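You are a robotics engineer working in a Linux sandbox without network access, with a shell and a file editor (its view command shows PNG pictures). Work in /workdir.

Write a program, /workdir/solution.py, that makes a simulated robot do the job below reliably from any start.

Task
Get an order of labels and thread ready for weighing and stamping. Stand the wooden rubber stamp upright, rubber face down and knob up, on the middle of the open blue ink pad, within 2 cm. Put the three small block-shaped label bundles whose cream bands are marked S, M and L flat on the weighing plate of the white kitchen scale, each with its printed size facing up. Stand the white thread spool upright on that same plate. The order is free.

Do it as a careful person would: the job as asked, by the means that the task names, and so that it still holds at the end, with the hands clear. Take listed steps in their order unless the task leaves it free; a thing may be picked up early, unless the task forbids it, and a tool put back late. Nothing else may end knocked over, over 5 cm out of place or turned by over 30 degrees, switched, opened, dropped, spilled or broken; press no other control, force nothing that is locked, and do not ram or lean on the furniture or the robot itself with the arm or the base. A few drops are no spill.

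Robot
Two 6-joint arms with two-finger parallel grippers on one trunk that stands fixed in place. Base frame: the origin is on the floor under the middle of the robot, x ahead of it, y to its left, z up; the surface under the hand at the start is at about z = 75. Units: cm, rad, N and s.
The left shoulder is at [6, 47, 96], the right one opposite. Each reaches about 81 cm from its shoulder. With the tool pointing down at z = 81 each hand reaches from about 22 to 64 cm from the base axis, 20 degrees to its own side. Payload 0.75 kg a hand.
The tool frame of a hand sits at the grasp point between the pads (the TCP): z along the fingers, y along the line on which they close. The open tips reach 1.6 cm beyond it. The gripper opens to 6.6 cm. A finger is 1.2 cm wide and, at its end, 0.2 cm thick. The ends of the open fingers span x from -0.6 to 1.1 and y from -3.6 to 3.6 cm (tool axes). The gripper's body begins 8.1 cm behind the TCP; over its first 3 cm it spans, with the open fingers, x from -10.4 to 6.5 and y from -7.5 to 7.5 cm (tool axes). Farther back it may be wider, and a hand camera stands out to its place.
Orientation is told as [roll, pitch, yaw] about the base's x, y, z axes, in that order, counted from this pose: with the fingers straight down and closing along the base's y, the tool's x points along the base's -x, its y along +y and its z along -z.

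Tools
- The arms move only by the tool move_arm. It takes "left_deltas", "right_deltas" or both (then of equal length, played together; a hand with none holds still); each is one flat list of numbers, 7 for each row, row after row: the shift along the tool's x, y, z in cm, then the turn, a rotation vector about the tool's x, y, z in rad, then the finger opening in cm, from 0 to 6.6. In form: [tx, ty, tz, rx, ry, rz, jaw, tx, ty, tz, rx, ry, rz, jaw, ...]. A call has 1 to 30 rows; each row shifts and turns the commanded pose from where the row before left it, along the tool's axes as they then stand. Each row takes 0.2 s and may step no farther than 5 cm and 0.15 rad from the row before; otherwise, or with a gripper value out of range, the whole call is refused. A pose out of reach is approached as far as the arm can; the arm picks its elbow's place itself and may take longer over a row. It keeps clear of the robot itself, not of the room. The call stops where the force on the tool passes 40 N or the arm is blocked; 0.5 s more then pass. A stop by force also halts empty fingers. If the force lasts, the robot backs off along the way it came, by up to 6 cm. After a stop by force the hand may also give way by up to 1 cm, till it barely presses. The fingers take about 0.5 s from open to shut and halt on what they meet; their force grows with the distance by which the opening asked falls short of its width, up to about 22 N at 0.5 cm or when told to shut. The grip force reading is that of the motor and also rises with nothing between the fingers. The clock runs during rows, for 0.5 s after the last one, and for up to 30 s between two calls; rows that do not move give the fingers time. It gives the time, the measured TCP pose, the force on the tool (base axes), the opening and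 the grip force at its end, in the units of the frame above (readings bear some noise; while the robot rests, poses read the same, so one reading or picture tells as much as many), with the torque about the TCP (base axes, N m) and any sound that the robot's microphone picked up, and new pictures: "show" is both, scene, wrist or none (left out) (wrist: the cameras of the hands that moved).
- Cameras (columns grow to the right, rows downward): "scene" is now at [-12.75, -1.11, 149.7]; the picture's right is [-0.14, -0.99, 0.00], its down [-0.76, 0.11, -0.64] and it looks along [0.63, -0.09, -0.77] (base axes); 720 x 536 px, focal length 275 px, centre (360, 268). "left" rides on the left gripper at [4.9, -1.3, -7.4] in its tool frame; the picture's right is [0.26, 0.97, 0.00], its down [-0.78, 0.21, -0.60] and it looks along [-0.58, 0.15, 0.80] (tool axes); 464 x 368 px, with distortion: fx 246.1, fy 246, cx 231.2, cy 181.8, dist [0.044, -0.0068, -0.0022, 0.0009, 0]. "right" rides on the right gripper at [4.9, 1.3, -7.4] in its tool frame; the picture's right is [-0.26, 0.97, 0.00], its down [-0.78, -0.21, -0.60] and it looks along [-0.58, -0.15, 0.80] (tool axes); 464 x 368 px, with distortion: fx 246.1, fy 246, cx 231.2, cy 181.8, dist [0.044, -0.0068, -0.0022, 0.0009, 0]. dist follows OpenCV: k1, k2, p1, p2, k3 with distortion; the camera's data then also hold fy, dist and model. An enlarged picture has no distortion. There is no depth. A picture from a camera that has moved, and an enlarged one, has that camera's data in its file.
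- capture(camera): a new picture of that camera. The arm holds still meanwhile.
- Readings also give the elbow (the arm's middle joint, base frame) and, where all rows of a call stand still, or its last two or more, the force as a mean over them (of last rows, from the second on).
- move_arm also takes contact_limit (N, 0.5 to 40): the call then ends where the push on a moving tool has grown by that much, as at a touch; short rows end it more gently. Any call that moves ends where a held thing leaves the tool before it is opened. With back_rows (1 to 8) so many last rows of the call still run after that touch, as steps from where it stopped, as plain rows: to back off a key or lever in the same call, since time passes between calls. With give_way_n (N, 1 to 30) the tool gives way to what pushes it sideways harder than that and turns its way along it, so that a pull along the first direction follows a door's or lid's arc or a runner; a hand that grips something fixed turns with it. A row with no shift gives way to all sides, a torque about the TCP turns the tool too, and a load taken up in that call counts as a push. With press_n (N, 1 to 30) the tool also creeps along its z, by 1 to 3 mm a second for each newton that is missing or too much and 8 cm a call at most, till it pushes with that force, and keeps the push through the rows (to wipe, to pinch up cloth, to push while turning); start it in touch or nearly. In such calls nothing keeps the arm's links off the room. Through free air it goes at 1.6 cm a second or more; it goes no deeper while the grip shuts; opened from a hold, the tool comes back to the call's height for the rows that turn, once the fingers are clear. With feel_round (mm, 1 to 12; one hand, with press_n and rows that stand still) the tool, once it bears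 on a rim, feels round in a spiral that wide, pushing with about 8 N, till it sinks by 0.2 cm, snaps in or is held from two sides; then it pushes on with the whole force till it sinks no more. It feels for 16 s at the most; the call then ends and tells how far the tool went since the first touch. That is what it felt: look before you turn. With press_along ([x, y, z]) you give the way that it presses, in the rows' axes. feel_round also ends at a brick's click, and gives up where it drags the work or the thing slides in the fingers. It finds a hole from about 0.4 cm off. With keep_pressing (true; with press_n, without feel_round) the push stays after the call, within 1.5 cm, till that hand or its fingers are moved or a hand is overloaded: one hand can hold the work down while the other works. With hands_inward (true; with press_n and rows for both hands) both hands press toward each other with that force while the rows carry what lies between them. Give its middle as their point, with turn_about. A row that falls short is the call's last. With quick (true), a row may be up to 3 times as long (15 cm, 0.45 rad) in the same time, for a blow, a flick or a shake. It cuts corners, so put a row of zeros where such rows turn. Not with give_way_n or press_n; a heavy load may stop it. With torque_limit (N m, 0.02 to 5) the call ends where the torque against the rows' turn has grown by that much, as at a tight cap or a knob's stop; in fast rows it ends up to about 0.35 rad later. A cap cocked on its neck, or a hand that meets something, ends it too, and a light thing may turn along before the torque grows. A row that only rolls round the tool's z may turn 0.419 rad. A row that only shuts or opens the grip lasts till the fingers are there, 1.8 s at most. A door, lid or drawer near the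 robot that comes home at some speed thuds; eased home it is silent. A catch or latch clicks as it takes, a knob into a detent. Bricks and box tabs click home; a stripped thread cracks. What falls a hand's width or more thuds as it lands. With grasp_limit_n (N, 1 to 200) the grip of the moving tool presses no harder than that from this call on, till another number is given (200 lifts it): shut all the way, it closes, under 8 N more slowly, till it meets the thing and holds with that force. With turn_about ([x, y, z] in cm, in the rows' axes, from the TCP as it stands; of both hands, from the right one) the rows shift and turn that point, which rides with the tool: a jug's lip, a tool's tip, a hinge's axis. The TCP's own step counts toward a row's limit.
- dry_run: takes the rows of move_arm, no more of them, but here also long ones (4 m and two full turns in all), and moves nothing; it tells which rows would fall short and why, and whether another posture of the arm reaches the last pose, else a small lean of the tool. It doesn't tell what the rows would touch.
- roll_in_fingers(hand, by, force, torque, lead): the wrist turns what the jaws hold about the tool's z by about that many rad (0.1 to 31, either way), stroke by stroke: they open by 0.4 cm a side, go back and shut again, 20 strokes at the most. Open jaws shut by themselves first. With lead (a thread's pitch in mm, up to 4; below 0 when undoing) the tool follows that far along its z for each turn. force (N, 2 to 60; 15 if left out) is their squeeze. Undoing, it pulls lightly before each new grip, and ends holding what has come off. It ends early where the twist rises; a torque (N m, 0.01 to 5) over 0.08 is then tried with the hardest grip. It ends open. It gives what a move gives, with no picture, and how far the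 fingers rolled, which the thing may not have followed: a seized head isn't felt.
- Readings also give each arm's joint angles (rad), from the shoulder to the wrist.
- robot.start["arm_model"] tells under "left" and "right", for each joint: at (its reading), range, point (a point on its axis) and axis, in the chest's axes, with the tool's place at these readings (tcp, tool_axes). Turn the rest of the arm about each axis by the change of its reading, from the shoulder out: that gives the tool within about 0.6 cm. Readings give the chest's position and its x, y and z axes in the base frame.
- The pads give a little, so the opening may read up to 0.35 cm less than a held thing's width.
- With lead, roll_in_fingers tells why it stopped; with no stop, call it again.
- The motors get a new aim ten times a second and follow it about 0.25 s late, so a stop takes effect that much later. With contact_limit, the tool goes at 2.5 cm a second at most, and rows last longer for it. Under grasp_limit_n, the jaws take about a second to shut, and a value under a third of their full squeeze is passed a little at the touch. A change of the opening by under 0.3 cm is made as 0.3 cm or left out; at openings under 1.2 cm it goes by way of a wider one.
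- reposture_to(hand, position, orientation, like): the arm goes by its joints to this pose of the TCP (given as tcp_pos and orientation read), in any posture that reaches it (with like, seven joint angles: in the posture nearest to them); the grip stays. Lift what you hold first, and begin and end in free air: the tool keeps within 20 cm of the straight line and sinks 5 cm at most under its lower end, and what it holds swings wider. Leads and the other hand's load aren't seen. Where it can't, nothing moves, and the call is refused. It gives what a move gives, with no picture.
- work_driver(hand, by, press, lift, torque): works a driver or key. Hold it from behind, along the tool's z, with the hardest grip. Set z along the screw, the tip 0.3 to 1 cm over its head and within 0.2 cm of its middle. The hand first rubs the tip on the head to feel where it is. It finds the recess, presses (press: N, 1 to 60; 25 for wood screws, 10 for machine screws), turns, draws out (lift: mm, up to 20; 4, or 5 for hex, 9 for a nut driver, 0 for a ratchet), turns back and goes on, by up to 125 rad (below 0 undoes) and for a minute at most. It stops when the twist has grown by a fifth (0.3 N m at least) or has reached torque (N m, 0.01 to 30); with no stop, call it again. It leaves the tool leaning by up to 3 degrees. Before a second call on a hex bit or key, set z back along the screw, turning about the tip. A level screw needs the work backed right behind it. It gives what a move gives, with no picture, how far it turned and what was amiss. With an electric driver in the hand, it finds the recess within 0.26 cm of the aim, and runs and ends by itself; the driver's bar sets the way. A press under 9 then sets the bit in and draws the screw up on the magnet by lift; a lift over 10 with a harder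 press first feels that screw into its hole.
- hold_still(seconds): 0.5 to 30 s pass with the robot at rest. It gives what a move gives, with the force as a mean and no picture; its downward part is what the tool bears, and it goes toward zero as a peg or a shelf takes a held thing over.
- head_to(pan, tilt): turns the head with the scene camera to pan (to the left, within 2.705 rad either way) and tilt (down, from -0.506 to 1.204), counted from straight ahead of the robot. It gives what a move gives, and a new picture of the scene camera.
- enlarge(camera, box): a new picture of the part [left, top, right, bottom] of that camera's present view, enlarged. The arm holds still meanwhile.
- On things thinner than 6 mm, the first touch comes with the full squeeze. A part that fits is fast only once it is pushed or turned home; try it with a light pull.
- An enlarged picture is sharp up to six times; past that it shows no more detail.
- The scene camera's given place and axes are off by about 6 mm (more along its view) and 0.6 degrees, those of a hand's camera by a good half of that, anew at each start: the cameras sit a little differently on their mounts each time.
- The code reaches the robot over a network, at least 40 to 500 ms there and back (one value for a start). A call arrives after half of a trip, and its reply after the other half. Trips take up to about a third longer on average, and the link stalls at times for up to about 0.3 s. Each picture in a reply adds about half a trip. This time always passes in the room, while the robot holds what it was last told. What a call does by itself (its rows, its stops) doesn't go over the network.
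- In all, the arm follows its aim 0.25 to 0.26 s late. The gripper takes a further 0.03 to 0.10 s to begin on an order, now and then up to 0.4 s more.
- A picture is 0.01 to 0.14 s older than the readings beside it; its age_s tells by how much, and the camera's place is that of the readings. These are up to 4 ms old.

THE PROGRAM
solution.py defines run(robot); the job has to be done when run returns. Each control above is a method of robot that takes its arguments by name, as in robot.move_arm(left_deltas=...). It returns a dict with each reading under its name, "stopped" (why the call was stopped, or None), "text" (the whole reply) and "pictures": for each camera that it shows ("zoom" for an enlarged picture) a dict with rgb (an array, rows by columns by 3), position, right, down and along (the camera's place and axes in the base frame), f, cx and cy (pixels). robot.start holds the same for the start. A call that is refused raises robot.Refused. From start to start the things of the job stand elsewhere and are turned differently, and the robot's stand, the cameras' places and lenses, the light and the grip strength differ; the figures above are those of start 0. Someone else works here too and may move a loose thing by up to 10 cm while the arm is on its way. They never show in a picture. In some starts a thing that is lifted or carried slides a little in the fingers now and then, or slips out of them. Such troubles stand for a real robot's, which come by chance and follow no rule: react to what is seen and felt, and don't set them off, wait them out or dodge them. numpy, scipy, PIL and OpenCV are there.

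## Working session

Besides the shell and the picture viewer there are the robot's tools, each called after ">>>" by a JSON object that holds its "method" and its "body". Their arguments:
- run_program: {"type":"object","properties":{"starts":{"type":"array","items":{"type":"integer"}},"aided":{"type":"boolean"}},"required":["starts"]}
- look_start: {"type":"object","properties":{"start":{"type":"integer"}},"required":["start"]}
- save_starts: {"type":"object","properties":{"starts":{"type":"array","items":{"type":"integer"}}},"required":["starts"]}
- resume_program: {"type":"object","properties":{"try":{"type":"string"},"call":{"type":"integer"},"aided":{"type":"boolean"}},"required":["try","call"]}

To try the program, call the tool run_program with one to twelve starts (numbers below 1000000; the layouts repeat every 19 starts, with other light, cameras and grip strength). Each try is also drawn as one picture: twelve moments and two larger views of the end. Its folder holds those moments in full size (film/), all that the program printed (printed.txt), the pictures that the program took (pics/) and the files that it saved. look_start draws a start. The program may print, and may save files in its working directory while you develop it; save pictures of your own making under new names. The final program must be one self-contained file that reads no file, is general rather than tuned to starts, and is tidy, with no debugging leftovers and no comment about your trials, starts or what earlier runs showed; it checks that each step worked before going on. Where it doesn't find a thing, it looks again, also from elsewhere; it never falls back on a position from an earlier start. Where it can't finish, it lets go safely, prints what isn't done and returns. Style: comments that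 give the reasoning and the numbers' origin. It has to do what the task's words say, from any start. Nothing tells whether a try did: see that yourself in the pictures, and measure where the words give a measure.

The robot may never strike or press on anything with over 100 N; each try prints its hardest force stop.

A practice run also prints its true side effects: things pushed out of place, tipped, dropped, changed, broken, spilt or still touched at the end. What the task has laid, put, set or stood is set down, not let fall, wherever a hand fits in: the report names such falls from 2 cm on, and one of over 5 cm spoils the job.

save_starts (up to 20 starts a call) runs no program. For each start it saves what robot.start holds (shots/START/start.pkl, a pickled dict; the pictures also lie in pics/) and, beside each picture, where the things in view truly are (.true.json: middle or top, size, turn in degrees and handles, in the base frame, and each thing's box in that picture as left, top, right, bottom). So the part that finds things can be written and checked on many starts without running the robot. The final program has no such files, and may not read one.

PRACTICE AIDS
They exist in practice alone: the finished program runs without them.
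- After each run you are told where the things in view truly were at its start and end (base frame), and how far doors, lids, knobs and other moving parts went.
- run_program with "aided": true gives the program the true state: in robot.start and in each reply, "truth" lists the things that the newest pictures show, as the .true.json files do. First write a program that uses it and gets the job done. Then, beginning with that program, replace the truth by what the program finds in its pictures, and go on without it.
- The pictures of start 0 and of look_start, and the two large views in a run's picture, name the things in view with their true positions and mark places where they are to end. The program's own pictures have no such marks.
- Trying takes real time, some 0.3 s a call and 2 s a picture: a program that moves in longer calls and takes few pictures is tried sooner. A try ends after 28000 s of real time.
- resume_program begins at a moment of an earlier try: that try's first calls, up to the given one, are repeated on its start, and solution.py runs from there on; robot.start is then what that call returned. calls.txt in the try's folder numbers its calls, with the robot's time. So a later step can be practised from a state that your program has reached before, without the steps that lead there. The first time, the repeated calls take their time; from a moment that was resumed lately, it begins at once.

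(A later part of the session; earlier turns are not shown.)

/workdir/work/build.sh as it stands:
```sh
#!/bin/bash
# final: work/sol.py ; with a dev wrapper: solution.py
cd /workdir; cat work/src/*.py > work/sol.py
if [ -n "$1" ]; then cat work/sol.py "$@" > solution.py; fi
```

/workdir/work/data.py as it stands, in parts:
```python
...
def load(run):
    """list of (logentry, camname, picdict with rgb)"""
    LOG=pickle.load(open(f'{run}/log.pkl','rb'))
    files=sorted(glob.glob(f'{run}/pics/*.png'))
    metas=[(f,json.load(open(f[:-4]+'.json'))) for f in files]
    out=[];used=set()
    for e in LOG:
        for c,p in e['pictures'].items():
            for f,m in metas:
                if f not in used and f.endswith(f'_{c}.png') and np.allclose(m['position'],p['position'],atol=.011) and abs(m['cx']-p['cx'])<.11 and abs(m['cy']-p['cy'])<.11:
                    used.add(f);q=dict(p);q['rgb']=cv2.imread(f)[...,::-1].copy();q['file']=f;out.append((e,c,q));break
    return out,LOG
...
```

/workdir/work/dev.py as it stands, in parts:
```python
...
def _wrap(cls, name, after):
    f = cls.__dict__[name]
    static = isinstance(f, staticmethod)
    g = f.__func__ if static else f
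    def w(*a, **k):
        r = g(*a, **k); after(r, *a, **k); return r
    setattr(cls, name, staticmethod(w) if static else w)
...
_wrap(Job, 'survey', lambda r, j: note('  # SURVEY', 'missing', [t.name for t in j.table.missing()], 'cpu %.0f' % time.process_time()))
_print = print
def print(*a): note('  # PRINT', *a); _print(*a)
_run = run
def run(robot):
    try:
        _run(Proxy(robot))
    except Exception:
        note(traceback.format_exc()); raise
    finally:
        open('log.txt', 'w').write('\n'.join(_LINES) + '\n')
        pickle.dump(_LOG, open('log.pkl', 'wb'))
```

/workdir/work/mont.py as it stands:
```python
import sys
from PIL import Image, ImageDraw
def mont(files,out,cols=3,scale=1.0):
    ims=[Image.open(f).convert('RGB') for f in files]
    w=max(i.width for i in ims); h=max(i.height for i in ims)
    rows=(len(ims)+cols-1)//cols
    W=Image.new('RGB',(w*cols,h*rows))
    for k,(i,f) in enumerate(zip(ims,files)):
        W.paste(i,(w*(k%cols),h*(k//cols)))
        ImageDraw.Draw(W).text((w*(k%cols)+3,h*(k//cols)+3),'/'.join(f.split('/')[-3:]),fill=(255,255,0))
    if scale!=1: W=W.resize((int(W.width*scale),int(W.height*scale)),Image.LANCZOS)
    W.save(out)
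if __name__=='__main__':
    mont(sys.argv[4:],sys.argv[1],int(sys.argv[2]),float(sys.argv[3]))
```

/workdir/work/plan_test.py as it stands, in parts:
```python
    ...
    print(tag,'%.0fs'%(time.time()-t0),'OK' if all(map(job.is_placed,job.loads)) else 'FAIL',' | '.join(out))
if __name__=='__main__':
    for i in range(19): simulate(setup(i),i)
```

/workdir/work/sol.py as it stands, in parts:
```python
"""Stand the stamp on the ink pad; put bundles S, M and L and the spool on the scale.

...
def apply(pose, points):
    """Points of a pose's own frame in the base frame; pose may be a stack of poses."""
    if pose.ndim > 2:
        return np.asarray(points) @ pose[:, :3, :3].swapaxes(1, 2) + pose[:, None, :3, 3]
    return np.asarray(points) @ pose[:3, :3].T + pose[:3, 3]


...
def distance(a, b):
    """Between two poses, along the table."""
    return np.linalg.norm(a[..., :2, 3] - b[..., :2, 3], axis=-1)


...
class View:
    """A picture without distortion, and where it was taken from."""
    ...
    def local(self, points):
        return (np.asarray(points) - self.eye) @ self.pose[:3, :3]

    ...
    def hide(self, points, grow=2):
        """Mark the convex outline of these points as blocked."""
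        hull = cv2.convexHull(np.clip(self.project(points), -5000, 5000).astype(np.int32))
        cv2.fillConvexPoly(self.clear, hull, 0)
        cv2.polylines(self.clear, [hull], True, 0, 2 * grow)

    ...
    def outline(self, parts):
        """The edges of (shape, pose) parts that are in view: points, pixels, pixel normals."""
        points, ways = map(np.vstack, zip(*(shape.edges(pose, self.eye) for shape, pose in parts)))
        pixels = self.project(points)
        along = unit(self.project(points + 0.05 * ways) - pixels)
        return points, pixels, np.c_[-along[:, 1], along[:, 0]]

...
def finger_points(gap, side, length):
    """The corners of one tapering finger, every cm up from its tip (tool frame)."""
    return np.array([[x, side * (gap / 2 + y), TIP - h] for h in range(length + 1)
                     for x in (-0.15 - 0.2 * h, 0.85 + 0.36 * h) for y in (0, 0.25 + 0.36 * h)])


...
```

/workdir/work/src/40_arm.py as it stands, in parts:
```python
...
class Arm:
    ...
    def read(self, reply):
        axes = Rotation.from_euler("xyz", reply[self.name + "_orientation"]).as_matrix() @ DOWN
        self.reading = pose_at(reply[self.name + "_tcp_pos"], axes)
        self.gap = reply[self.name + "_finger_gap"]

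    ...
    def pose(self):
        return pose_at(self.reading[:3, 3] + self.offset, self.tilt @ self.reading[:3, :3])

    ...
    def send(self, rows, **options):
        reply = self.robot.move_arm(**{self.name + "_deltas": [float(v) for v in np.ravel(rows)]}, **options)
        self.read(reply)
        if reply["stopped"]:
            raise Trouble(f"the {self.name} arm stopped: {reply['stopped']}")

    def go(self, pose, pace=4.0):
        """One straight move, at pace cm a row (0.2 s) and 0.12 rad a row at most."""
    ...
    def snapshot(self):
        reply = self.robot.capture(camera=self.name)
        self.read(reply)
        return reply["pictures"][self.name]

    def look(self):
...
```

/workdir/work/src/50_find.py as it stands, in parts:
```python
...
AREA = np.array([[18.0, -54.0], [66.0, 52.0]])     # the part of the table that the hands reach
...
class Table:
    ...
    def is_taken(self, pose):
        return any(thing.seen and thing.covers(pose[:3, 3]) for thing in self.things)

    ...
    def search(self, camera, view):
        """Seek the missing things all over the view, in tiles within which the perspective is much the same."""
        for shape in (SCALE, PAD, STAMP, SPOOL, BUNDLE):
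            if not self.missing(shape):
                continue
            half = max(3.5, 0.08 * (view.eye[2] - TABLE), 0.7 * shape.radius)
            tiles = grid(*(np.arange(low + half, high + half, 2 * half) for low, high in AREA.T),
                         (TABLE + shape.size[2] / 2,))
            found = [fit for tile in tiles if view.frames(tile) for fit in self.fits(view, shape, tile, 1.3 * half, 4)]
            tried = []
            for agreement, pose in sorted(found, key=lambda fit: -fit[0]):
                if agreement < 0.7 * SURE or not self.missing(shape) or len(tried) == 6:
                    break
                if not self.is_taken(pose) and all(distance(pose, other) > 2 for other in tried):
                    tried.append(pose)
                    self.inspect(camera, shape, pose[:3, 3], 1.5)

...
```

>>> {"method": "run_program", "body": {"starts": [0], "aided": true}}

```text
start 0: the program crashed; ended at 19 s after 14 calls; force stops 0; side effects: none; picture: runs/005_start0/film.png
truly, at the start (base frame, cm): rubber stamp middle [43.7, 13.8, 78.9], turned 0.0 degrees; ink pad middle [40.0, 23.5, 75.6], turned 129.0 degrees; label bundle middle [44.9, -20.8, 75.7], turned 15.0 degrees; kitchen scale pan top [40.8, -5.0, 76.8], turned -90.0 degrees; label bundle middle [36.2, -19.1, 75.7], turned 143.0 degrees; label bundle middle [26.7, -20.2, 75.7], turned 40.0 degrees; thread spool middle [30.7, 14.4, 77.1], turned 78.0 degrees; kitchen scale tare button middle [30.4, -10.5, 76.9], slid to -0.0 (shut 0.0, open 0.2); kitchen scale middle [39.0, -5.0, 75.9], turned -90.0 degrees; size label middle [53.1, -23.5, 74.9], turned -16.0 degrees; size label middle [53.1, -17.5, 74.9], turned 26.0 degrees; size label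 middle [53.6, -20.4, 74.9], turned 21.0 degrees; size label middle [53.2, -26.5, 74.9], turned 0.0 degrees; size label middle [53.7, -14.5, 74.9], turned 19.0 degrees; size label middle [53.8, -29.5, 74.9], turned 20.0 degrees; size label middle [57.5, -20.4, 74.9], turned -2.0 degrees
truly, at the end (base frame, cm): rubber stamp middle [43.7, 13.8, 78.9], turned 0.0 degrees; ink pad middle [40.0, 23.5, 75.6], turned 129.0 degrees; label bundle middle [44.9, -20.8, 75.7], turned 15.0 degrees; kitchen scale pan top [40.8, -5.0, 76.8], turned -90.0 degrees; label bundle middle [36.2, -19.1, 75.7], turned 143.0 degrees; label bundle middle [26.7, -20.2, 75.7], turned 40.0 degrees; thread spool middle [30.7, 14.4, 77.1], turned 78.0 degrees; kitchen scale tare button middle [30.4, -10.5, 76.9], slid to -0.0 (shut 0.0, open 0.2); kitchen scale middle [39.0, -5.0, 75.9], turned -90.0 degrees; size label middle [53.7, -14.5, 74.9], turned 19.0 degrees; size label middle [53.1, -17.5, 74.9], turned 26.0 degrees; size label middle [53.6, -20.4, 74.9], turned 21.0 degrees; size label middle [53.1, -23.5, 74.9], turned -16.0 degrees; size label middle [58.0, -14.5, 74.9], turned -20.0 degrees; size label middle [53.2, -26.5, 74.9], turned 0.0 degrees; size label middle [57.6, -17.4, 74.9], turned -32.0 degrees
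truly, parts that move: kitchen scale tare button slides from 0 (shut) to 2 (open) mm: -0 at the start, -0 to -0 on the way, -0 at the end
Traceback (most recent call last):
  File "solution.py", line 1319, in run
    _run(Proxy(robot))
    ~~~~^^^^^^^^^^^^^^
  File "solution.py", line 1269, in run
    Job(robot).work()
    ~~~~~~~~~~~~~~~^^
  File "solution.py", line 1256, in work
    self.move(plan)
    ~~~~~~~~~^^^^^^
  File "solution.py", line 1236, in move
    self.calibrate(arm)
    ~~~~~~~~~~~~~~^^^^^
  File "solution.py", line 1071, in calibrate
    picture = arm.snapshot()
  File "solution.py", line 667, in snapshot
    self.read(reply)
    ~~~~~~~~~^^^^^^^
  File "solution.py", line 573, in read
    axes = Rotation.from_euler("xyz", reply[self.name + "_orientation"]).as_matrix() @ DOWN
                                      ~~~~~^^^^^^^^^^^^^^^^^^^^^^^^^^^^
KeyError: 'right_orientation'
```

```bash
cd /workdir; wc -l work/src/* ; cat runs/005_start0/log.txt; python3 - <<'E'
import pickle
L=pickle.load(open('runs/005_start0/log.pkl','rb'))
print(L[-1][0],{k:str(v)[:300] for k,v in L[-1][2].items()})
print(L[4][0],L[4][1],{k:str(v)[:400] for k,v in L[4][2].items()})
E
```

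```text
   86 work/src/10_base.py
  214 work/src/20_shapes.py
  198 work/src/30_view.py
  192 work/src/40_arm.py
  158 work/src/50_find.py
  166 work/src/60_plan.py
  255 work/src/70_job.py
 1269 total
1 3s l park n10 p [ 28.13  46.71 100.05] F [13.  0.  5.] gap 6.59 0.1 
2 5s r park n7 p [ 28.07 -46.63  99.95] F [10.  1.  4.] gap 6.59 0.1 
3 head_to  __init__<survey<w
4 enlarge scene close_up<survey<w
5 enlarge scene close_up<inspect<search
  # close scale ['0.86 [39.26 -5.87 75.9 ] yaw -0 up [-0. -0.  1.]']
6 enlarge scene close_up<inspect<search
  # close pad ['0.72 [40.3  22.4  75.57] yaw 129 up [0. 0. 1.]']
7 enlarge scene close_up<inspect<search
  # close stamp ['0.65 [44.01 12.75 78.9 ] yaw 2 up [ 0. -0.  1.]']
8 enlarge scene close_up<inspect<search
  # close spool ['0.77 [30.99 13.37 77.15] yaw 0 up [ 0. -0.  1.]']
9 enlarge scene close_up<inspect<search
  # close bundle ['0.70 [ 74.02 -29.61  75.68] yaw 83 up [-0. -0.  1.]']
10 enlarge scene close_up<inspect<search
  # close bundle ['0.69 [ 27.02 -20.96  75.68] yaw 40 up [-0. -0.  1.]']
11 enlarge scene close_up<inspect<search
  # close bundle ['0.66 [ 36.46 -19.92  75.68] yaw 143 up [0. 0. 1.]']
12 enlarge scene close_up<inspect<search
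  # close bundle ['0.68 [ 45.13 -21.66  75.68] yaw 15 up [-0. -0.  1.]']
  # SURVEY missing [] cpu 9
  # PLAN bundle S right e 0.6 lean 0 w 2.24 from [ 45.13 -21.66  75.68] yaw 15 up [-0. -0.  1.] to [37.04 -9.86 77.48] yaw 90 up [-0. -0.  1.] the scale
13 19s r calibrate<move n14 p [ 34.78 -11.92  88.89] F [-11. -13.  -2.] gap 4.99 0.0 
14 capture right calibrate<move
Traceback (most recent call last):
  File "solution.py", line 1319, in run
    _run(Proxy(robot))
    ~~~~^^^^^^^^^^^^^^
  File "solution.py", line 1269, in run
    Job(robot).work()
    ~~~~~~~~~~~~~~~^^
  File "solution.py", line 1256, in work
    self.move(plan)
    ~~~~~~~~~^^^^^^
  File "solution.py", line 1236, in move
    self.calibrate(arm)
    ~~~~~~~~~~~~~~^^^^^
  File "solution.py", line 1071, in calibrate
    picture = arm.snapshot()
  File "solution.py", line 667, in snapshot
    self.read(reply)
    ~~~~~~~~~^^^^^^^
  File "solution.py", line 573, in read
    axes = Rotation.from_euler("xyz", reply[self.name + "_orientation"]).as_matrix() @ DOWN
                                      ~~~~~^^^^^^^^^^^^^^^^^^^^^^^^^^^^
KeyError: 'right_orientation'

capture {'stopped': 'None', 'text': 'taken', 'taken': '', 'truth': "[{'name': 'rubber stamp', 'centre': [43.7, 13.8, 78.9], 'size': [6.2, 3.2, 7.8], 'yaw': 0.0, 'tilt': 0, 'foot_top_z': [75.0, 82.8], 'handles': [[43.7, 13.8, 81.1]]}, {'name': 'ink pad', 'centre': [40.0, 23.5, 75.6], 'size': [11.0, 7.2, 1.2], 'yaw': 129.0, 'tilt': 0, 'foot_top_z': [75.0, 76.1]}, {'na", 'pictures': "{'right': {'position': array([ 31.13, -14.17,  96.68]), 'right': array([-0.5913,  0.8054, -0.0412]), 'down': array([0.6745, 0.5219, 0.5223]), 'along': array([ 0.4422,  0.281 , -0.8518]), 'f': 246.1, 'cx': 231.2, 'cy': 181.8, 'fy': 246.0, 'dist': array([ 0.044 , -0.0068, -0.0022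,  0.0009,  0.    ]), "}
enlarge {'camera': 'scene', 'box': [161, 113, 566, 414]} {'stopped': 'None', 'text': '1.78 times; it has an f, cx and cy of its own', '1.78 times; it has an f, cx and cy of its own': '', 'truth': "[{'name': 'rubber stamp', 'centre': [43.7, 13.8, 78.9], 'size': [6.2, 3.2, 7.8], 'yaw': 0.0, 'tilt': 0, 'foot_top_z': [75.0, 82.8], 'handles': [[43.7, 13.8, 81.1]]}, {'name': 'ink pad', 'centre': [40.0, 23.5, 75.6], 'size': [11.0, 7.2, 1.2], 'yaw': 129.0, 'tilt': 0, 'foot_top_z': [75.0, 76.1]}, {'name': 'label bundle', 'centre': [44.9, -20.8, 75.7], 'size': [4.8, 2.2, 1.4], 'yaw': 15.0, 'tilt': 0,", 'pictures': "{'zoom': {'position': array([-13.09,  -0.  , 149.17]), 'right': array([ 0., -1.,  0.]), 'down': array([-0.813 ,  0.    , -0.5823]), 'along': array([ 0.5823,  0.    , -0.813 ]), 'f': 488.5, 'cx': 353.8, 'cy': 276.0, 'age_s': 0.039}}"}
```

```bash
cd /workdir; python3 - <<'E'
import re
def sub(f,a,b):
    p='work/src/'+f;s=open(p).read();assert s.count(a)==1,(f,a,s.count(a));open(p,'w').write(s.replace(a,b))
sub('40_arm.py','''        reply = self.robot.capture(camera=self.name)
        self.read(reply)
        return reply["pictures"][self.name]
''','''        """A row at rest gives a picture with the readings that belong to it."""
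        return self.send([0, 0, 0, 0, 0, 0, self.jaw], show="wrist")["pictures"][self.name]
''')
sub('40_arm.py','''stopped: {reply['stopped']}")
''','''stopped: {reply['stopped']}")
        return reply
''')
sub('50_find.py','''                if not self.is_taken(pose) and all(distance(pose, other) > 2 for other in tried):
''','''                in_area = (AREA[0] - 2 < pose[:2, 3]).all() and (pose[:2, 3] < AREA[1] + 2).all()
                if in_area and not self.is_taken(pose) and all(distance(pose, other) > 2 for other in tried):
''')
E
cat > work/ed.py <<'E'
def sub(f,a,b):
    p='/workdir/work/'+(f if f.startswith('dev') else 'src/'+f);s=open(p).read();assert s.count(a)==1,(f,a[:60],s.count(a));open(p,'w').write(s.replace(a,b))
def between(f,a,b,new):
    p='/workdir/work/src/'+f;s=open(p).read();assert s.count(a)==1,(f,a,s.count(a));i=s.index(a);j=s.index(b,i+1) if b else len(s);open(p,'w').write(s[:i]+new+s[j:])
E
work/build.sh work/dev.py
```

```text
(no output)
```

>>> {"method": "run_program", "body": {"starts": [0], "aided": true}}

```text
start 0: the program ran to its end; ended at 240 s after 176 calls; force stops 0; side effects: none; picture: runs/006_start0/film.png
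truly, at the start (base frame, cm): rubber stamp middle [43.7, 13.8, 78.9], turned 0.0 degrees; ink pad middle [40.0, 23.5, 75.6], turned 129.0 degrees; label bundle middle [44.9, -20.8, 75.7], turned 15.0 degrees; kitchen scale pan top [40.8, -5.0, 76.8], turned -90.0 degrees; label bundle middle [36.2, -19.1, 75.7], turned 143.0 degrees; label bundle middle [26.7, -20.2, 75.7], turned 40.0 degrees; thread spool middle [30.7, 14.4, 77.1], turned 78.0 degrees; kitchen scale tare button middle [30.4, -10.5, 76.9], slid to -0.0 (shut 0.0, open 0.2); kitchen scale middle [39.0, -5.0, 75.9], turned -90.0 degrees; size label middle [53.1, -23.5, 74.9], turned -16.0 degrees; size label middle [53.1, -17.5, 74.9], turned 26.0 degrees; size label middle [53.6, -20.4, 74.9], turned 21.0 degrees; size label middle [53.2, -26.5, 74.9], turned 0.0 degrees; size label middle [53.7, -14.5, 74.9], turned 19.0 degrees; size label middle [53.8, -29.5, 74.9], turned 20.0 degrees; size label middle [57.5, -20.4, 74.9], turned -2.0 degrees
truly, at the end (base frame, cm): rubber stamp middle [40.2, 23.3, 80.0], turned -40.0 degrees; ink pad middle [40.0, 23.5, 75.6], turned 129.0 degrees; label bundle middle [37.0, -9.1, 77.5], turned 89.0 degrees; kitchen scale pan top [40.8, -5.0, 76.8], turned -90.0 degrees; label bundle middle [43.0, -9.0, 77.5], turned -165.0 degrees; label bundle middle [36.8, -0.9, 77.5], turned 90.0 degrees; thread spool middle [42.1, -0.9, 78.9], turned 5.0 degrees; pen middle [58.7, 38.0, 75.3], turned 14.0 degrees; size label middle [53.1, -23.5, 74.9], turned -16.0 degrees; kitchen scale tare button middle [30.4, -10.5, 76.9], slid to -0.0 (shut 0.0, open 0.2); marker middle [60.6, 34.5, 75.9], turned -70.0 degrees; size label middle [53.6, -20.4, 74.9], turned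 21.0 degrees; S and M label tub middle [66.2, 46.5, 79.0], turned -93.0 degrees; size label middle [57.6, -23.6, 74.9], turned 1.0 degrees; notebook middle [58.5, 27.3, 75.4], turned -158.0 degrees; pink rag middle [52.0, 75.7, 75.2], its own corners [[48.3, 80.8, 75.0], [47.9, 70.6, 75.1], [51.8, 68.6, 75.4], [58.6, 80.8, 75.4]], 75% lying open
truly, parts that move: kitchen scale tare button slides from 0 (shut) to 2 (open) mm: -0 at the start, -0 to -0 on the way, -0 at the end
trouble: the scale is not where it was
trouble: the scale is not where it was
trouble: the fingers did not close properly on the spool
trouble: the fingers did not close properly on the spool
trouble: the scale is not where it was
done
```

```bash
cd /workdir; cut -c1-170 runs/006_start0/log.txt | sed -n 21,62p; echo ...; grep -n -E "#|set_jaw" runs/006_start0/log.txt | sed -n 18,200p | grep -v close | cut -c1-150
```

```text
12 19s r calibrate<move n14 p [ 34.82 -11.95  88.87] F [-11. -13.  -2.] gap 4.99 0.0 
13 20s r calibrate<move n1 p [ 34.9  -11.86  88.9 ] F [-10. -13.  -2.] gap 4.99 0.1 
  # locate scale 0.91 d [ 0.62  0.1  -0.18] ang 5.2
  # calib right offset [-0.13 -0.73  0.19] tilt [ 3.47  3.43 -2.89] mount [-0.06 -0.13  0.39]
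14 22s r settle<take n6 p [ 45.15 -20.62  88.99] F [-8. -5. -1.] gap 4.99 0.1 
15 23s r look<take n1 p [ 45.29 -20.65  89.01] F [-2. -0. -2.] gap 4.99 0.1 
  # locate bundle 0.60 d [-0.37 -0.06  0.07] ang 1.0
16 25s r settle<take n7 p [ 45.77 -20.56  80.37] F [4. 3. 5.] gap 4.99 0.1 
17 26s r settle<take n1 p [ 45.36 -20.89  79.52] F [3. 2. 5.] gap 4.99 0.1 
18 27s r look<take n1 p [ 45.33 -20.91  79.49] F [3. 2. 5.] gap 4.99 0.0 
  # locate bundle 0.59 d [ 0.05  0.41 -0.01] ang 0.8
19 28s r settle<take n3 p [ 44.98 -20.86  76.72] F [-7. -5.  6.] gap 4.99 0.0 
20 29s r settle<take n1 p [ 45.19 -20.54  76.69] F [-11.  -9.   4.] gap 4.99 0.1 
21 31s r set_jaw<take<move n2 p [ 45.32 -20.35  76.7 ] F [-8. -6.  2.] gap 1.92 13.9 
22 31s r look<move n1 p [ 45.32 -20.34  76.7 ] F [-7. -6.  2.] gap 1.89 13.6 
23 32s r carry<move n2 p [ 44.81 -20.72  76.71] F [ 1.  1. -8.] gap 1.89 13.7 
24 34s r carry<move n2 p [ 44.74 -20.76  78.34] F [ 0.  0. -9.] gap 1.89 14.5 
25 35s r carry<move n4 p [ 43.29 -17.64  78.57] F [-2. -2. -6.] gap 1.89 13.8 
26 36s r carry<move n2 p [ 43.35 -17.5   79.91] F [-2. -1. -9.] gap 1.89 13.7 
27 37s r carry<move n4 p [ 41.26 -14.38  80.72] F [ 4.  3. -5.] gap 1.89 14.0 
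28 39s r carry<move n4 p [ 39.15 -11.48  81.17] F [ -8. -11.  -0.] gap 1.89 13.9 
29 40s r carry<move n4 p [36.88 -8.47 80.6 ] F [-10. -15.   1.] gap 1.89 13.5 
30 41s r look<move n1 p [36.88 -8.44 80.61] F [ -9. -14.   1.] gap 1.89 13.5 
  # locate scale 0.45 d [ 0.21 -0.    0.14] ang 0.6
31 42s r settle<lower n2 p [36.87 -8.43 79.67] F [-10. -12.   3.] gap 1.89 14.1 
32 43s r lower<move n1 p [36.92 -8.37 79.26] F [-8. -8.  4.] gap 1.89 13.8 
33 44s r lower<move n1 p [37.26 -8.46 79.01] F [0. 1. 4.] gap 1.89 13.6 
34 45s r lower<move n1 p [37.33 -8.45 78.78] F [3. 2. 5.] gap 1.89 14.5 
35 45s r lower<move n1 p [37.29 -8.52 78.56] F [1. 0. 7.] gap 1.92 14.1 
36 46s r lower<move n1 p [37.24 -8.5  78.51] F [ 2.  0. 12.] gap 1.92 13.8 
37 47s r lower<move n1 p [37.24 -8.49 78.5 ] F [-2. -7. 14.] gap 1.92 14.4 
38 48s r lower<move n1 p [37.23 -8.5  78.49] F [ 1. -2.  6.] gap 1.92 14.4 
39 49s r set_jaw<let_go<move n2 p [37.12 -8.58 78.42] F [-3. -7.  6.] gap 4.77 0.0 
40 50s r settle<let_go n3 p [36.2  -9.28 78.63] F [-1. -2. -8.] gap 4.83 0.1 
41 52s r settle<let_go n3 p [36.92 -8.59 81.01] F [-1. -0. -8.] gap 4.83 0.1 
42 53s r settle<park n4 p [37.04 -8.51 89.92] F [-0. -1. -8.] gap 4.83 0.1 
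43 58s r park n20 p [ 28.19 -45.84 100.42] F [10.  1.  3.] gap 4.83 0.1 
44 enlarge scene close_up<survey<w
45 enlarge scene close_up<inspect<check
  # close bundle ['0.79 [ 37.21 -10.    77.48] yaw 88 up [-0. -0.  1.]']
  # SURVEY missing [] cpu 10
  # PLAN bundle M right e 2.7 lean 6 w 2.24 from [ 36.46 -19.92  75.68] yaw 143 up [-0.  0.  1.] to [43.09 -9.85 77.48] yaw -165 up [-0. -0.  1.] the scale
...
61:  # SURVEY missing [] cpu 10
62:  # PLAN bundle M right e 2.7 lean 6 w 2.24 from [ 36.46 -19.92  75.68] yaw 143 up [-0.  0.  1.] to [43.09 -9.85 77.48] yaw -165 up [-0. -0.  1.] t
65:  # locate bundle 0.55 d [ 0.21 -0.2   0.06] ang 1.2
69:  # locate bundle 0.58 d [-0.16  0.33  0.01] ang 1.1
72:53 71s r set_jaw<take<move n2 p [ 36.65 -18.88  76.91] F [3. 4. 7.] gap 1.92 12.0 
82:  # locate scale 0.22 d [-0.31 -0.08 -0.03] ang 0.4
83:  # PRINT trouble: the scale is not where it was
84:63 82s r set_jaw n2 p [43.39 -8.49 80.48] F [-12. -15.   2.] gap 4.83 0.1 
93:  # SURVEY missing [] cpu 10
94:  # PLAN bundle L right e 4.3 lean 0 w 2.24 from [ 27.02 -20.96  75.68] yaw 40 up [-0. -0.  1.] to [37.04 -1.87 77.48] yaw 90 up [-0. -0.  1.] the 
97:  # locate bundle 0.60 d [ 0.21 -0.41  0.02] ang 1.3
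101:  # locate bundle 0.49 d [-0.36  0.24 -0.05] ang 1.6
103:76 99s r set_jaw<take<move n2 p [ 27.28 -19.8   76.97] F [0. 1. 8.] gap 1.92 13.1 
114:  # locate scale 0.15 d [ 0.15  0.02 -0.09] ang 0.3
115:  # PRINT trouble: the scale is not where it was
116:87 113s r set_jaw n2 p [37.09 -0.38 80.56] F [-4. -6.  3.] gap 4.83 0.1 
125:  # SURVEY missing [] cpu 11
126:  # PLAN the stamp left e 0.4 lean 6 w 3.2 from [44.01 12.75 78.9 ] yaw 2 up [ 0. -0.  1.] to [40.3  22.4  79.85] yaw -41 up [0. 0. 1.] the ink pa
129:  # locate scale 0.93 d [-0.13  0.46  0.21] ang 1.3
130:  # calib left offset [ 0.4  -0.57  0.07] tilt [0.41 1.34 0.12] mount [0.03 0.08 0.41]
134:  # locate stamp 0.79 d [0.1  0.23 0.03] ang 3.0
138:  # locate stamp 0.75 d [-0.03  0.02  0.06] ang 0.8
140:103 137s l set_jaw<take<move n2 p [43.92 13.44 81.42] F [-7.  7.  4.] gap 2.88 12.8 
148:  # locate pad 0.43 d [ 0.11  0.09 -0.09] ang 0.1
157:119 154s l set_jaw<let_go<move n2 p [40.26 22.88 82.5 ] F [ 1. -0. -0.] gap 5.76 0.0 
165:  # SURVEY missing [] cpu 12
166:  # PLAN the spool left e 5.7 lean 18 w 2.8 from [30.99 13.37 77.15] yaw 0 up [ 0. -0.  1.] to [43.04 -1.89 78.95] yaw 60 up [-0. -0.  1.] the sca
169:  # locate spool 0.84 d [0.02 0.25 0.08] ang 0.1
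173:  # locate spool 0.77 d [-0.05 -0.01 -0.1 ] ang 0.7
175:132 177s l set_jaw<take<move n2 p [30.57 14.49 77.69] F [-5.  5.  5.] gap 2.14 13.2 
176:133 178s l set_jaw<take<move n2 p [30.6  14.54 77.67] F [ 2. -0.  0.] gap 5.44 0.0 
183:  # SURVEY missing [] cpu 14
184:  # PLAN the spool left e 5.6 lean 18 w 2.8 from [30.9  13.4  77.15] yaw -0 up [ 0. -0.  1.] to [43.04 -1.89 78.95] yaw -45 up [-0. -0.  1.] the s
187:  # locate spool 0.81 d [-0.61 -0.61  0.22] ang 0.0
191:  # locate spool 0.75 d [ 0.05  0.08 -0.09] ang 0.1
194:145 198s l set_jaw<take<move n2 p [30.44 13.86 77.93] F [-4.  9.  3.] gap 2.14 12.9 
195:146 200s l set_jaw<take<move n2 p [30.45 13.85 77.93] F [ 1. -1.  1.] gap 5.34 0.0 
202:  # SURVEY missing [] cpu 15
203:  # PLAN the spool left e 6.4 lean 18 w 2.8 from [30.93 13.2  77.15] yaw 1 up [ 0. -0.  1.] to [43.04 -1.89 78.95] yaw -75 up [-0. -0.  1.] the sc
206:  # locate spool 0.83 d [ 0.04 -0.19  0.09] ang 0.3
210:  # locate spool 0.75 d [ 0.08  0.13 -0.12] ang 0.3
212:157 217s l set_jaw<take<move n2 p [30.43 14.03 77.88] F [-0. -3.  7.] gap 2.18 13.5 
225:  # locate scale 0.16 d [-0.   -0.01 -0.  ] ang 0.3
226:  # PRINT trouble: the scale is not where it was
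227:170 233s l set_jaw n2 p [42.49 -1.6  81.53] F [  7. -10.   1.] gap 5.38 0.1 
236:  # SURVEY missing [] cpu 16
237:  # PRINT done
```

View /workdir/runs/006_start0/film.png

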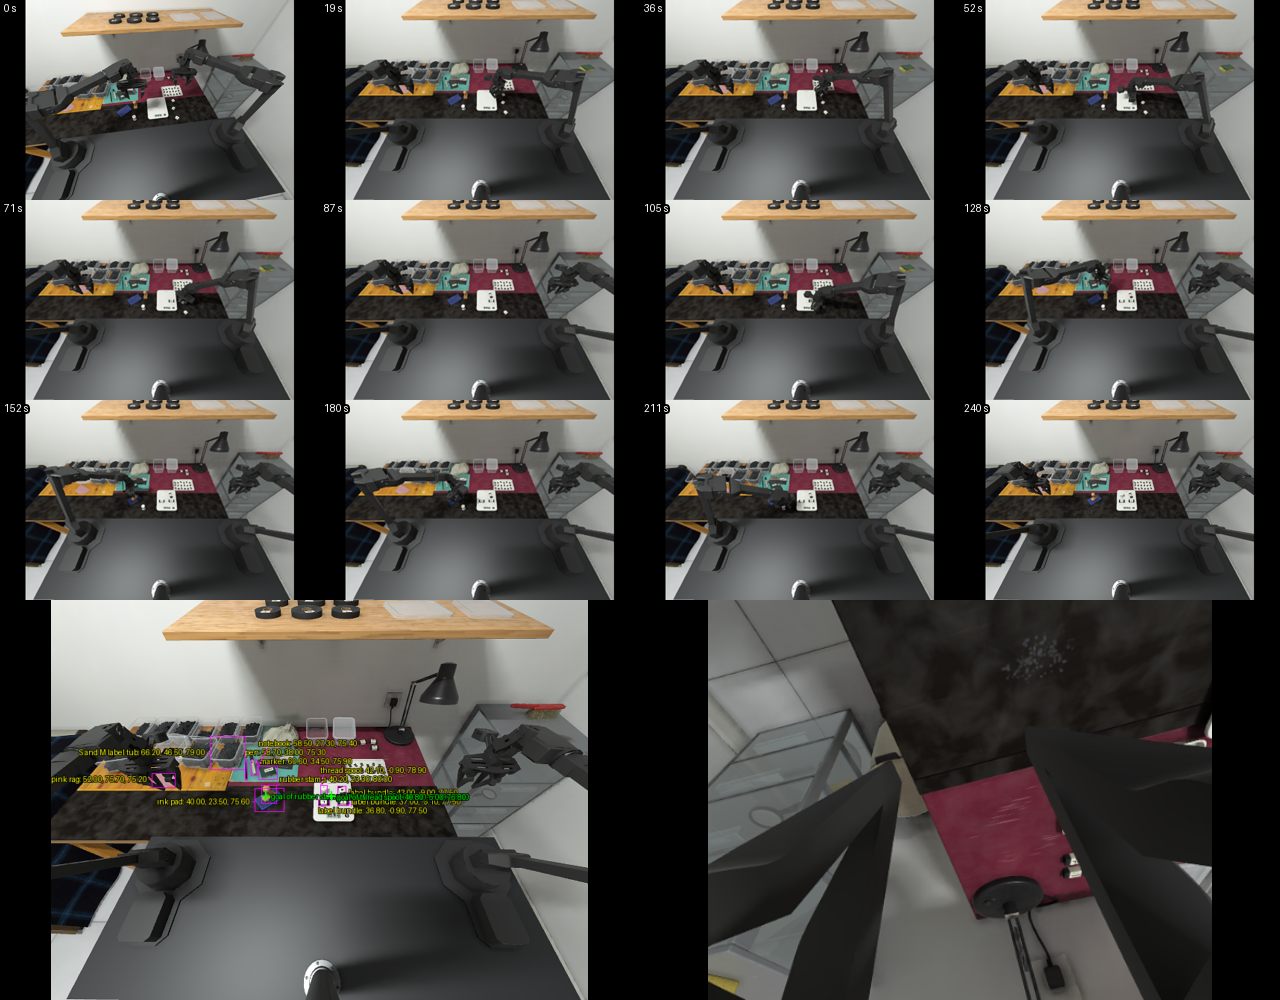

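```bash
cd /workdir; ls runs/006_start0/pics/*t.png | xargs -n1 basename | tr '\n' ' '; cd runs/006_start0/pics; python3 ../../../work/mont.py ../../../work/a.png 4 1 013_right.png 018_right.png 022_right.png 030_right.png 062_right.png 086_right.png 101_left.png 104_left.png 111_left.png 155_left.png 158_left.png 169_left.png
```

```text
000_left.png 000_right.png 015_right.png 017_right.png 021_right.png 026_right.png 035_right.png 056_right.png 060_right.png 065_right.png 074_right.png 085_right.png 089_right.png 093_right.png 104_right.png 114_left.png 118_left.png 121_left.png 125_left.png 132_left.png 151_left.png 155_left.png 165_left.png 169_left.png 180_left.png 184_left.png 187_left.png 199_left.png Traceback (most recent call last):
  File "/workdir/runs/006_start0/pics/../../../work/mont.py", line 14, in <module>
    mont(sys.argv[4:],sys.argv[1],int(sys.argv[2]),float(sys.argv[3]))
    ~~~~^^^^^^^^^^^^^^^^^^^^^^^^^^^^^^^^^^^^^^^^^^^^^^^^^^^^^^^^^^^^^^
  File "/workdir/runs/006_start0/pics/../../../work/mont.py", line 4, in mont
    ims=[Image.open(f).convert('RGB') for f in files]
         ~~~~~~~~~~^^^
    fp = builtins.open(filename, "rb")
FileNotFoundError: [Errno 2] No such file or directory: '013_right.png'
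```

```bash
cd /workdir; python3 - <<'E'
import sys;sys.path.insert(0,'work')
from ed import *
sub('dev.py','''_print = print
''','''_JOB, _REC = [], []
_wrap(Job, '__init__', lambda r, j, robot: _JOB.append(j))
def _record(view, cam, *a):
    j = _JOB[-1]; arm = cam if isinstance(cam, Arm) else None
    _REC.append(dict(call=len(_LOG) - 1, who=[f.name for f in traceback.extract_stack()[-3:-9:-1]], view=view.pose.copy(), arm=arm and arm.name,
                     hand=arm and arm.pose, gap=arm and arm.gap, hold=arm and arm.hold, offset=arm and arm.offset, tilt=arm and arm.tilt, mount=arm and arm.mount,
                     things={t.name: (t.pose, t.seen) for t in j.table.things}, plan=_PLAN[-1] if _PLAN else None))
_PLAN = []
_wrap(Job, 'next_plan', lambda r, j: r and _PLAN.append((r.thing.name, r.support and r.support.name)))
_wrap(Arm, 'corrected', _record)
_wrap(Head, 'close_up', _record)
_print = print
''')
sub('dev.py',"pickle.dump(_LOG, open('log.pkl', 'wb'))","pickle.dump(_LOG, open('log.pkl', 'wb')); pickle.dump(_REC, open('rec.pkl', 'wb'))")
E
cat > work/rec.py <<'E'
import sys,os,pickle,json,glob,numpy as np,cv2
sys.path.insert(0,'/workdir/work')
import sol as S
np.set_printoptions(precision=2,suppress=True,linewidth=170)
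SH={'the scale':S.SCALE,'the ink pad':S.PAD,'the stamp':S.STAMP,'the spool':S.SPOOL,'bundle S':S.BUNDLE,'bundle M':S.BUNDLE,'bundle L':S.BUNDLE}
TN={'label bundle':S.BUNDLE,'thread spool':S.SPOOL,'rubber stamp':S.STAMP,'ink pad':S.PAD,'kitchen scale':S.SCALE}
def rundir(r): return r if os.path.isdir(r) else sorted(glob.glob(f'/workdir/runs/{r}'))[-1]
def log(run):
    run=rundir(run);L=pickle.load(open(run+'/log.pkl','rb'))
    files=sorted(f for f in glob.glob(run+'/pics/*.png') if not os.path.basename(f).startswith('000'))
    k=0
    for name,kw,r in L[1:]:
        for c,p in r['pictures'].items():
            assert files[k].endswith(c+'.png'),(files[k],c);p['file']=files[k];k+=1
    for c,p in L[0][2]['pictures'].items():p['file']=f'{run}/pics/000_{c}.png'
    return L
def pic(p):
    q=dict(p);q['rgb']=cv2.imread(p['file'])[...,::-1].copy();return q
class Replay:
    class Refused(Exception):pass
    def __init__(s,run):s.L=log(run);s.k=0;s.start=s.get()
    def get(s):
        r=dict(s.L[s.k][2]);r['pictures']={c:pic(p) for c,p in r['pictures'].items()};s.k+=1;return r
    def __getattr__(s,n):
        def f(**k):
            assert s.L[s.k][0]==n,(s.k,n,s.L[s.k][0]);return s.get()
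        return f
def records(run):
    run=rundir(run);L=log(run);R=pickle.load(open(run+'/rec.pkl','rb'))
    for r in R:
        rep=L[r['call']][2];r['pic']=list(rep['pictures'].values())[0];r['truth']=rep.get('truth');r['run']=os.path.basename(run)
    return R
def view(r):
    v=S.View(pic(r['pic']));v.pose=r['view']
    if r['arm']:
        for side in(-1,1):v.hide(S.apply(r['hand'],S.finger_points(r['gap'],side,7)),grow=4)
    return v
def draw(v,ps,k=1,col=(0,255,0),im=None,mask=False):
    if im is None:
        im=v.rgb.copy()
        if mask: im[v.clear==0]=im[v.clear==0]//2+np.array([0,0,50],np.uint8)
        im=cv2.resize(im,None,fx=k,fy=k,interpolation=cv2.INTER_CUBIC)
    for part in ps:
        try:_,px,_=v.outline([part])
        except Exception:continue
        for u in px:
            if np.abs(u).max()<5000: cv2.circle(im,tuple(np.rint((u+.5)*k-.5).astype(int).tolist()),1 if k>=1 else 0,col,-1)
    return im
def label(im,t):
    cv2.putText(im,t,(3,14),0,.45,(0,0,0),3);cv2.putText(im,t,(3,14),0,.45,(255,255,0),1);return im
def sheet(ims,cols=4,out='/workdir/work/a.png',k=1):
    h=max(i.shape[0] for i in ims);w=max(i.shape[1] for i in ims)
    W=np.zeros((h*((len(ims)+cols-1)//cols),w*cols,3),np.uint8)
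    for n,i in enumerate(ims):W[h*(n//cols):h*(n//cols)+i.shape[0],w*(n%cols):w*(n%cols)+i.shape[1]]=i
    cv2.imwrite(out,cv2.resize(W,None,fx=k,fy=k,interpolation=cv2.INTER_AREA)[...,::-1])
def overlay(r,mask=True,k=1):
    v=view(r);ps=[(SH[n],p) for n,(p,s) in r['things'].items() if p is not None and not(r['hold'] is not None and n==r['plan'][0]) and v.local(p[:3,3])[2]>-10]
    im=draw(v,ps,k,mask=mask)
    if r['hold'] is not None: draw(v,[(SH[r['plan'][0]],r['hand']@r['hold'])],k,(255,0,0),im)
    return label(im,'%s #%d %s'%(r['run'],r['call'],'<'.join(w for w in r['who'][:3] if w!='w')))
if __name__=='__main__':
    R=records(sys.argv[1]);want=[int(a) for a in sys.argv[2:]]
    sheet([overlay(r) for r in R if r['call'] in want],4 if len(want)>3 else len(want))
E
work/build.sh work/dev.py; mkdir -p /tmp/rp; cd /tmp/rp; python3 - <<'E'
import sys;sys.path.insert(0,'/workdir/work');sys.dont_write_bytecode=True
import rec,runpy
runpy.run_path('/workdir/solution.py')['run'](rec.Replay('006_start0'))
E
cp rec.pkl /workdir/runs/006_start0/; cd /workdir; python3 work/rec.py 006_start0 15 18 22 30 62 86 101 104 110 155 158 169;  grep -E "look" runs/006_start0/log.txt | cut -d' ' -f1 | tr '\n' ' '
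```

```text
trouble: the scale is not where it was
trouble: the scale is not where it was
trouble: the fingers did not close properly on the spool
trouble: the fingers did not close properly on the spool
trouble: the scale is not where it was
done
15 18 22 30 47 50 54 62 71 74 77 86 98 101 104 110 127 130 139 142 152 155 158 169 
```

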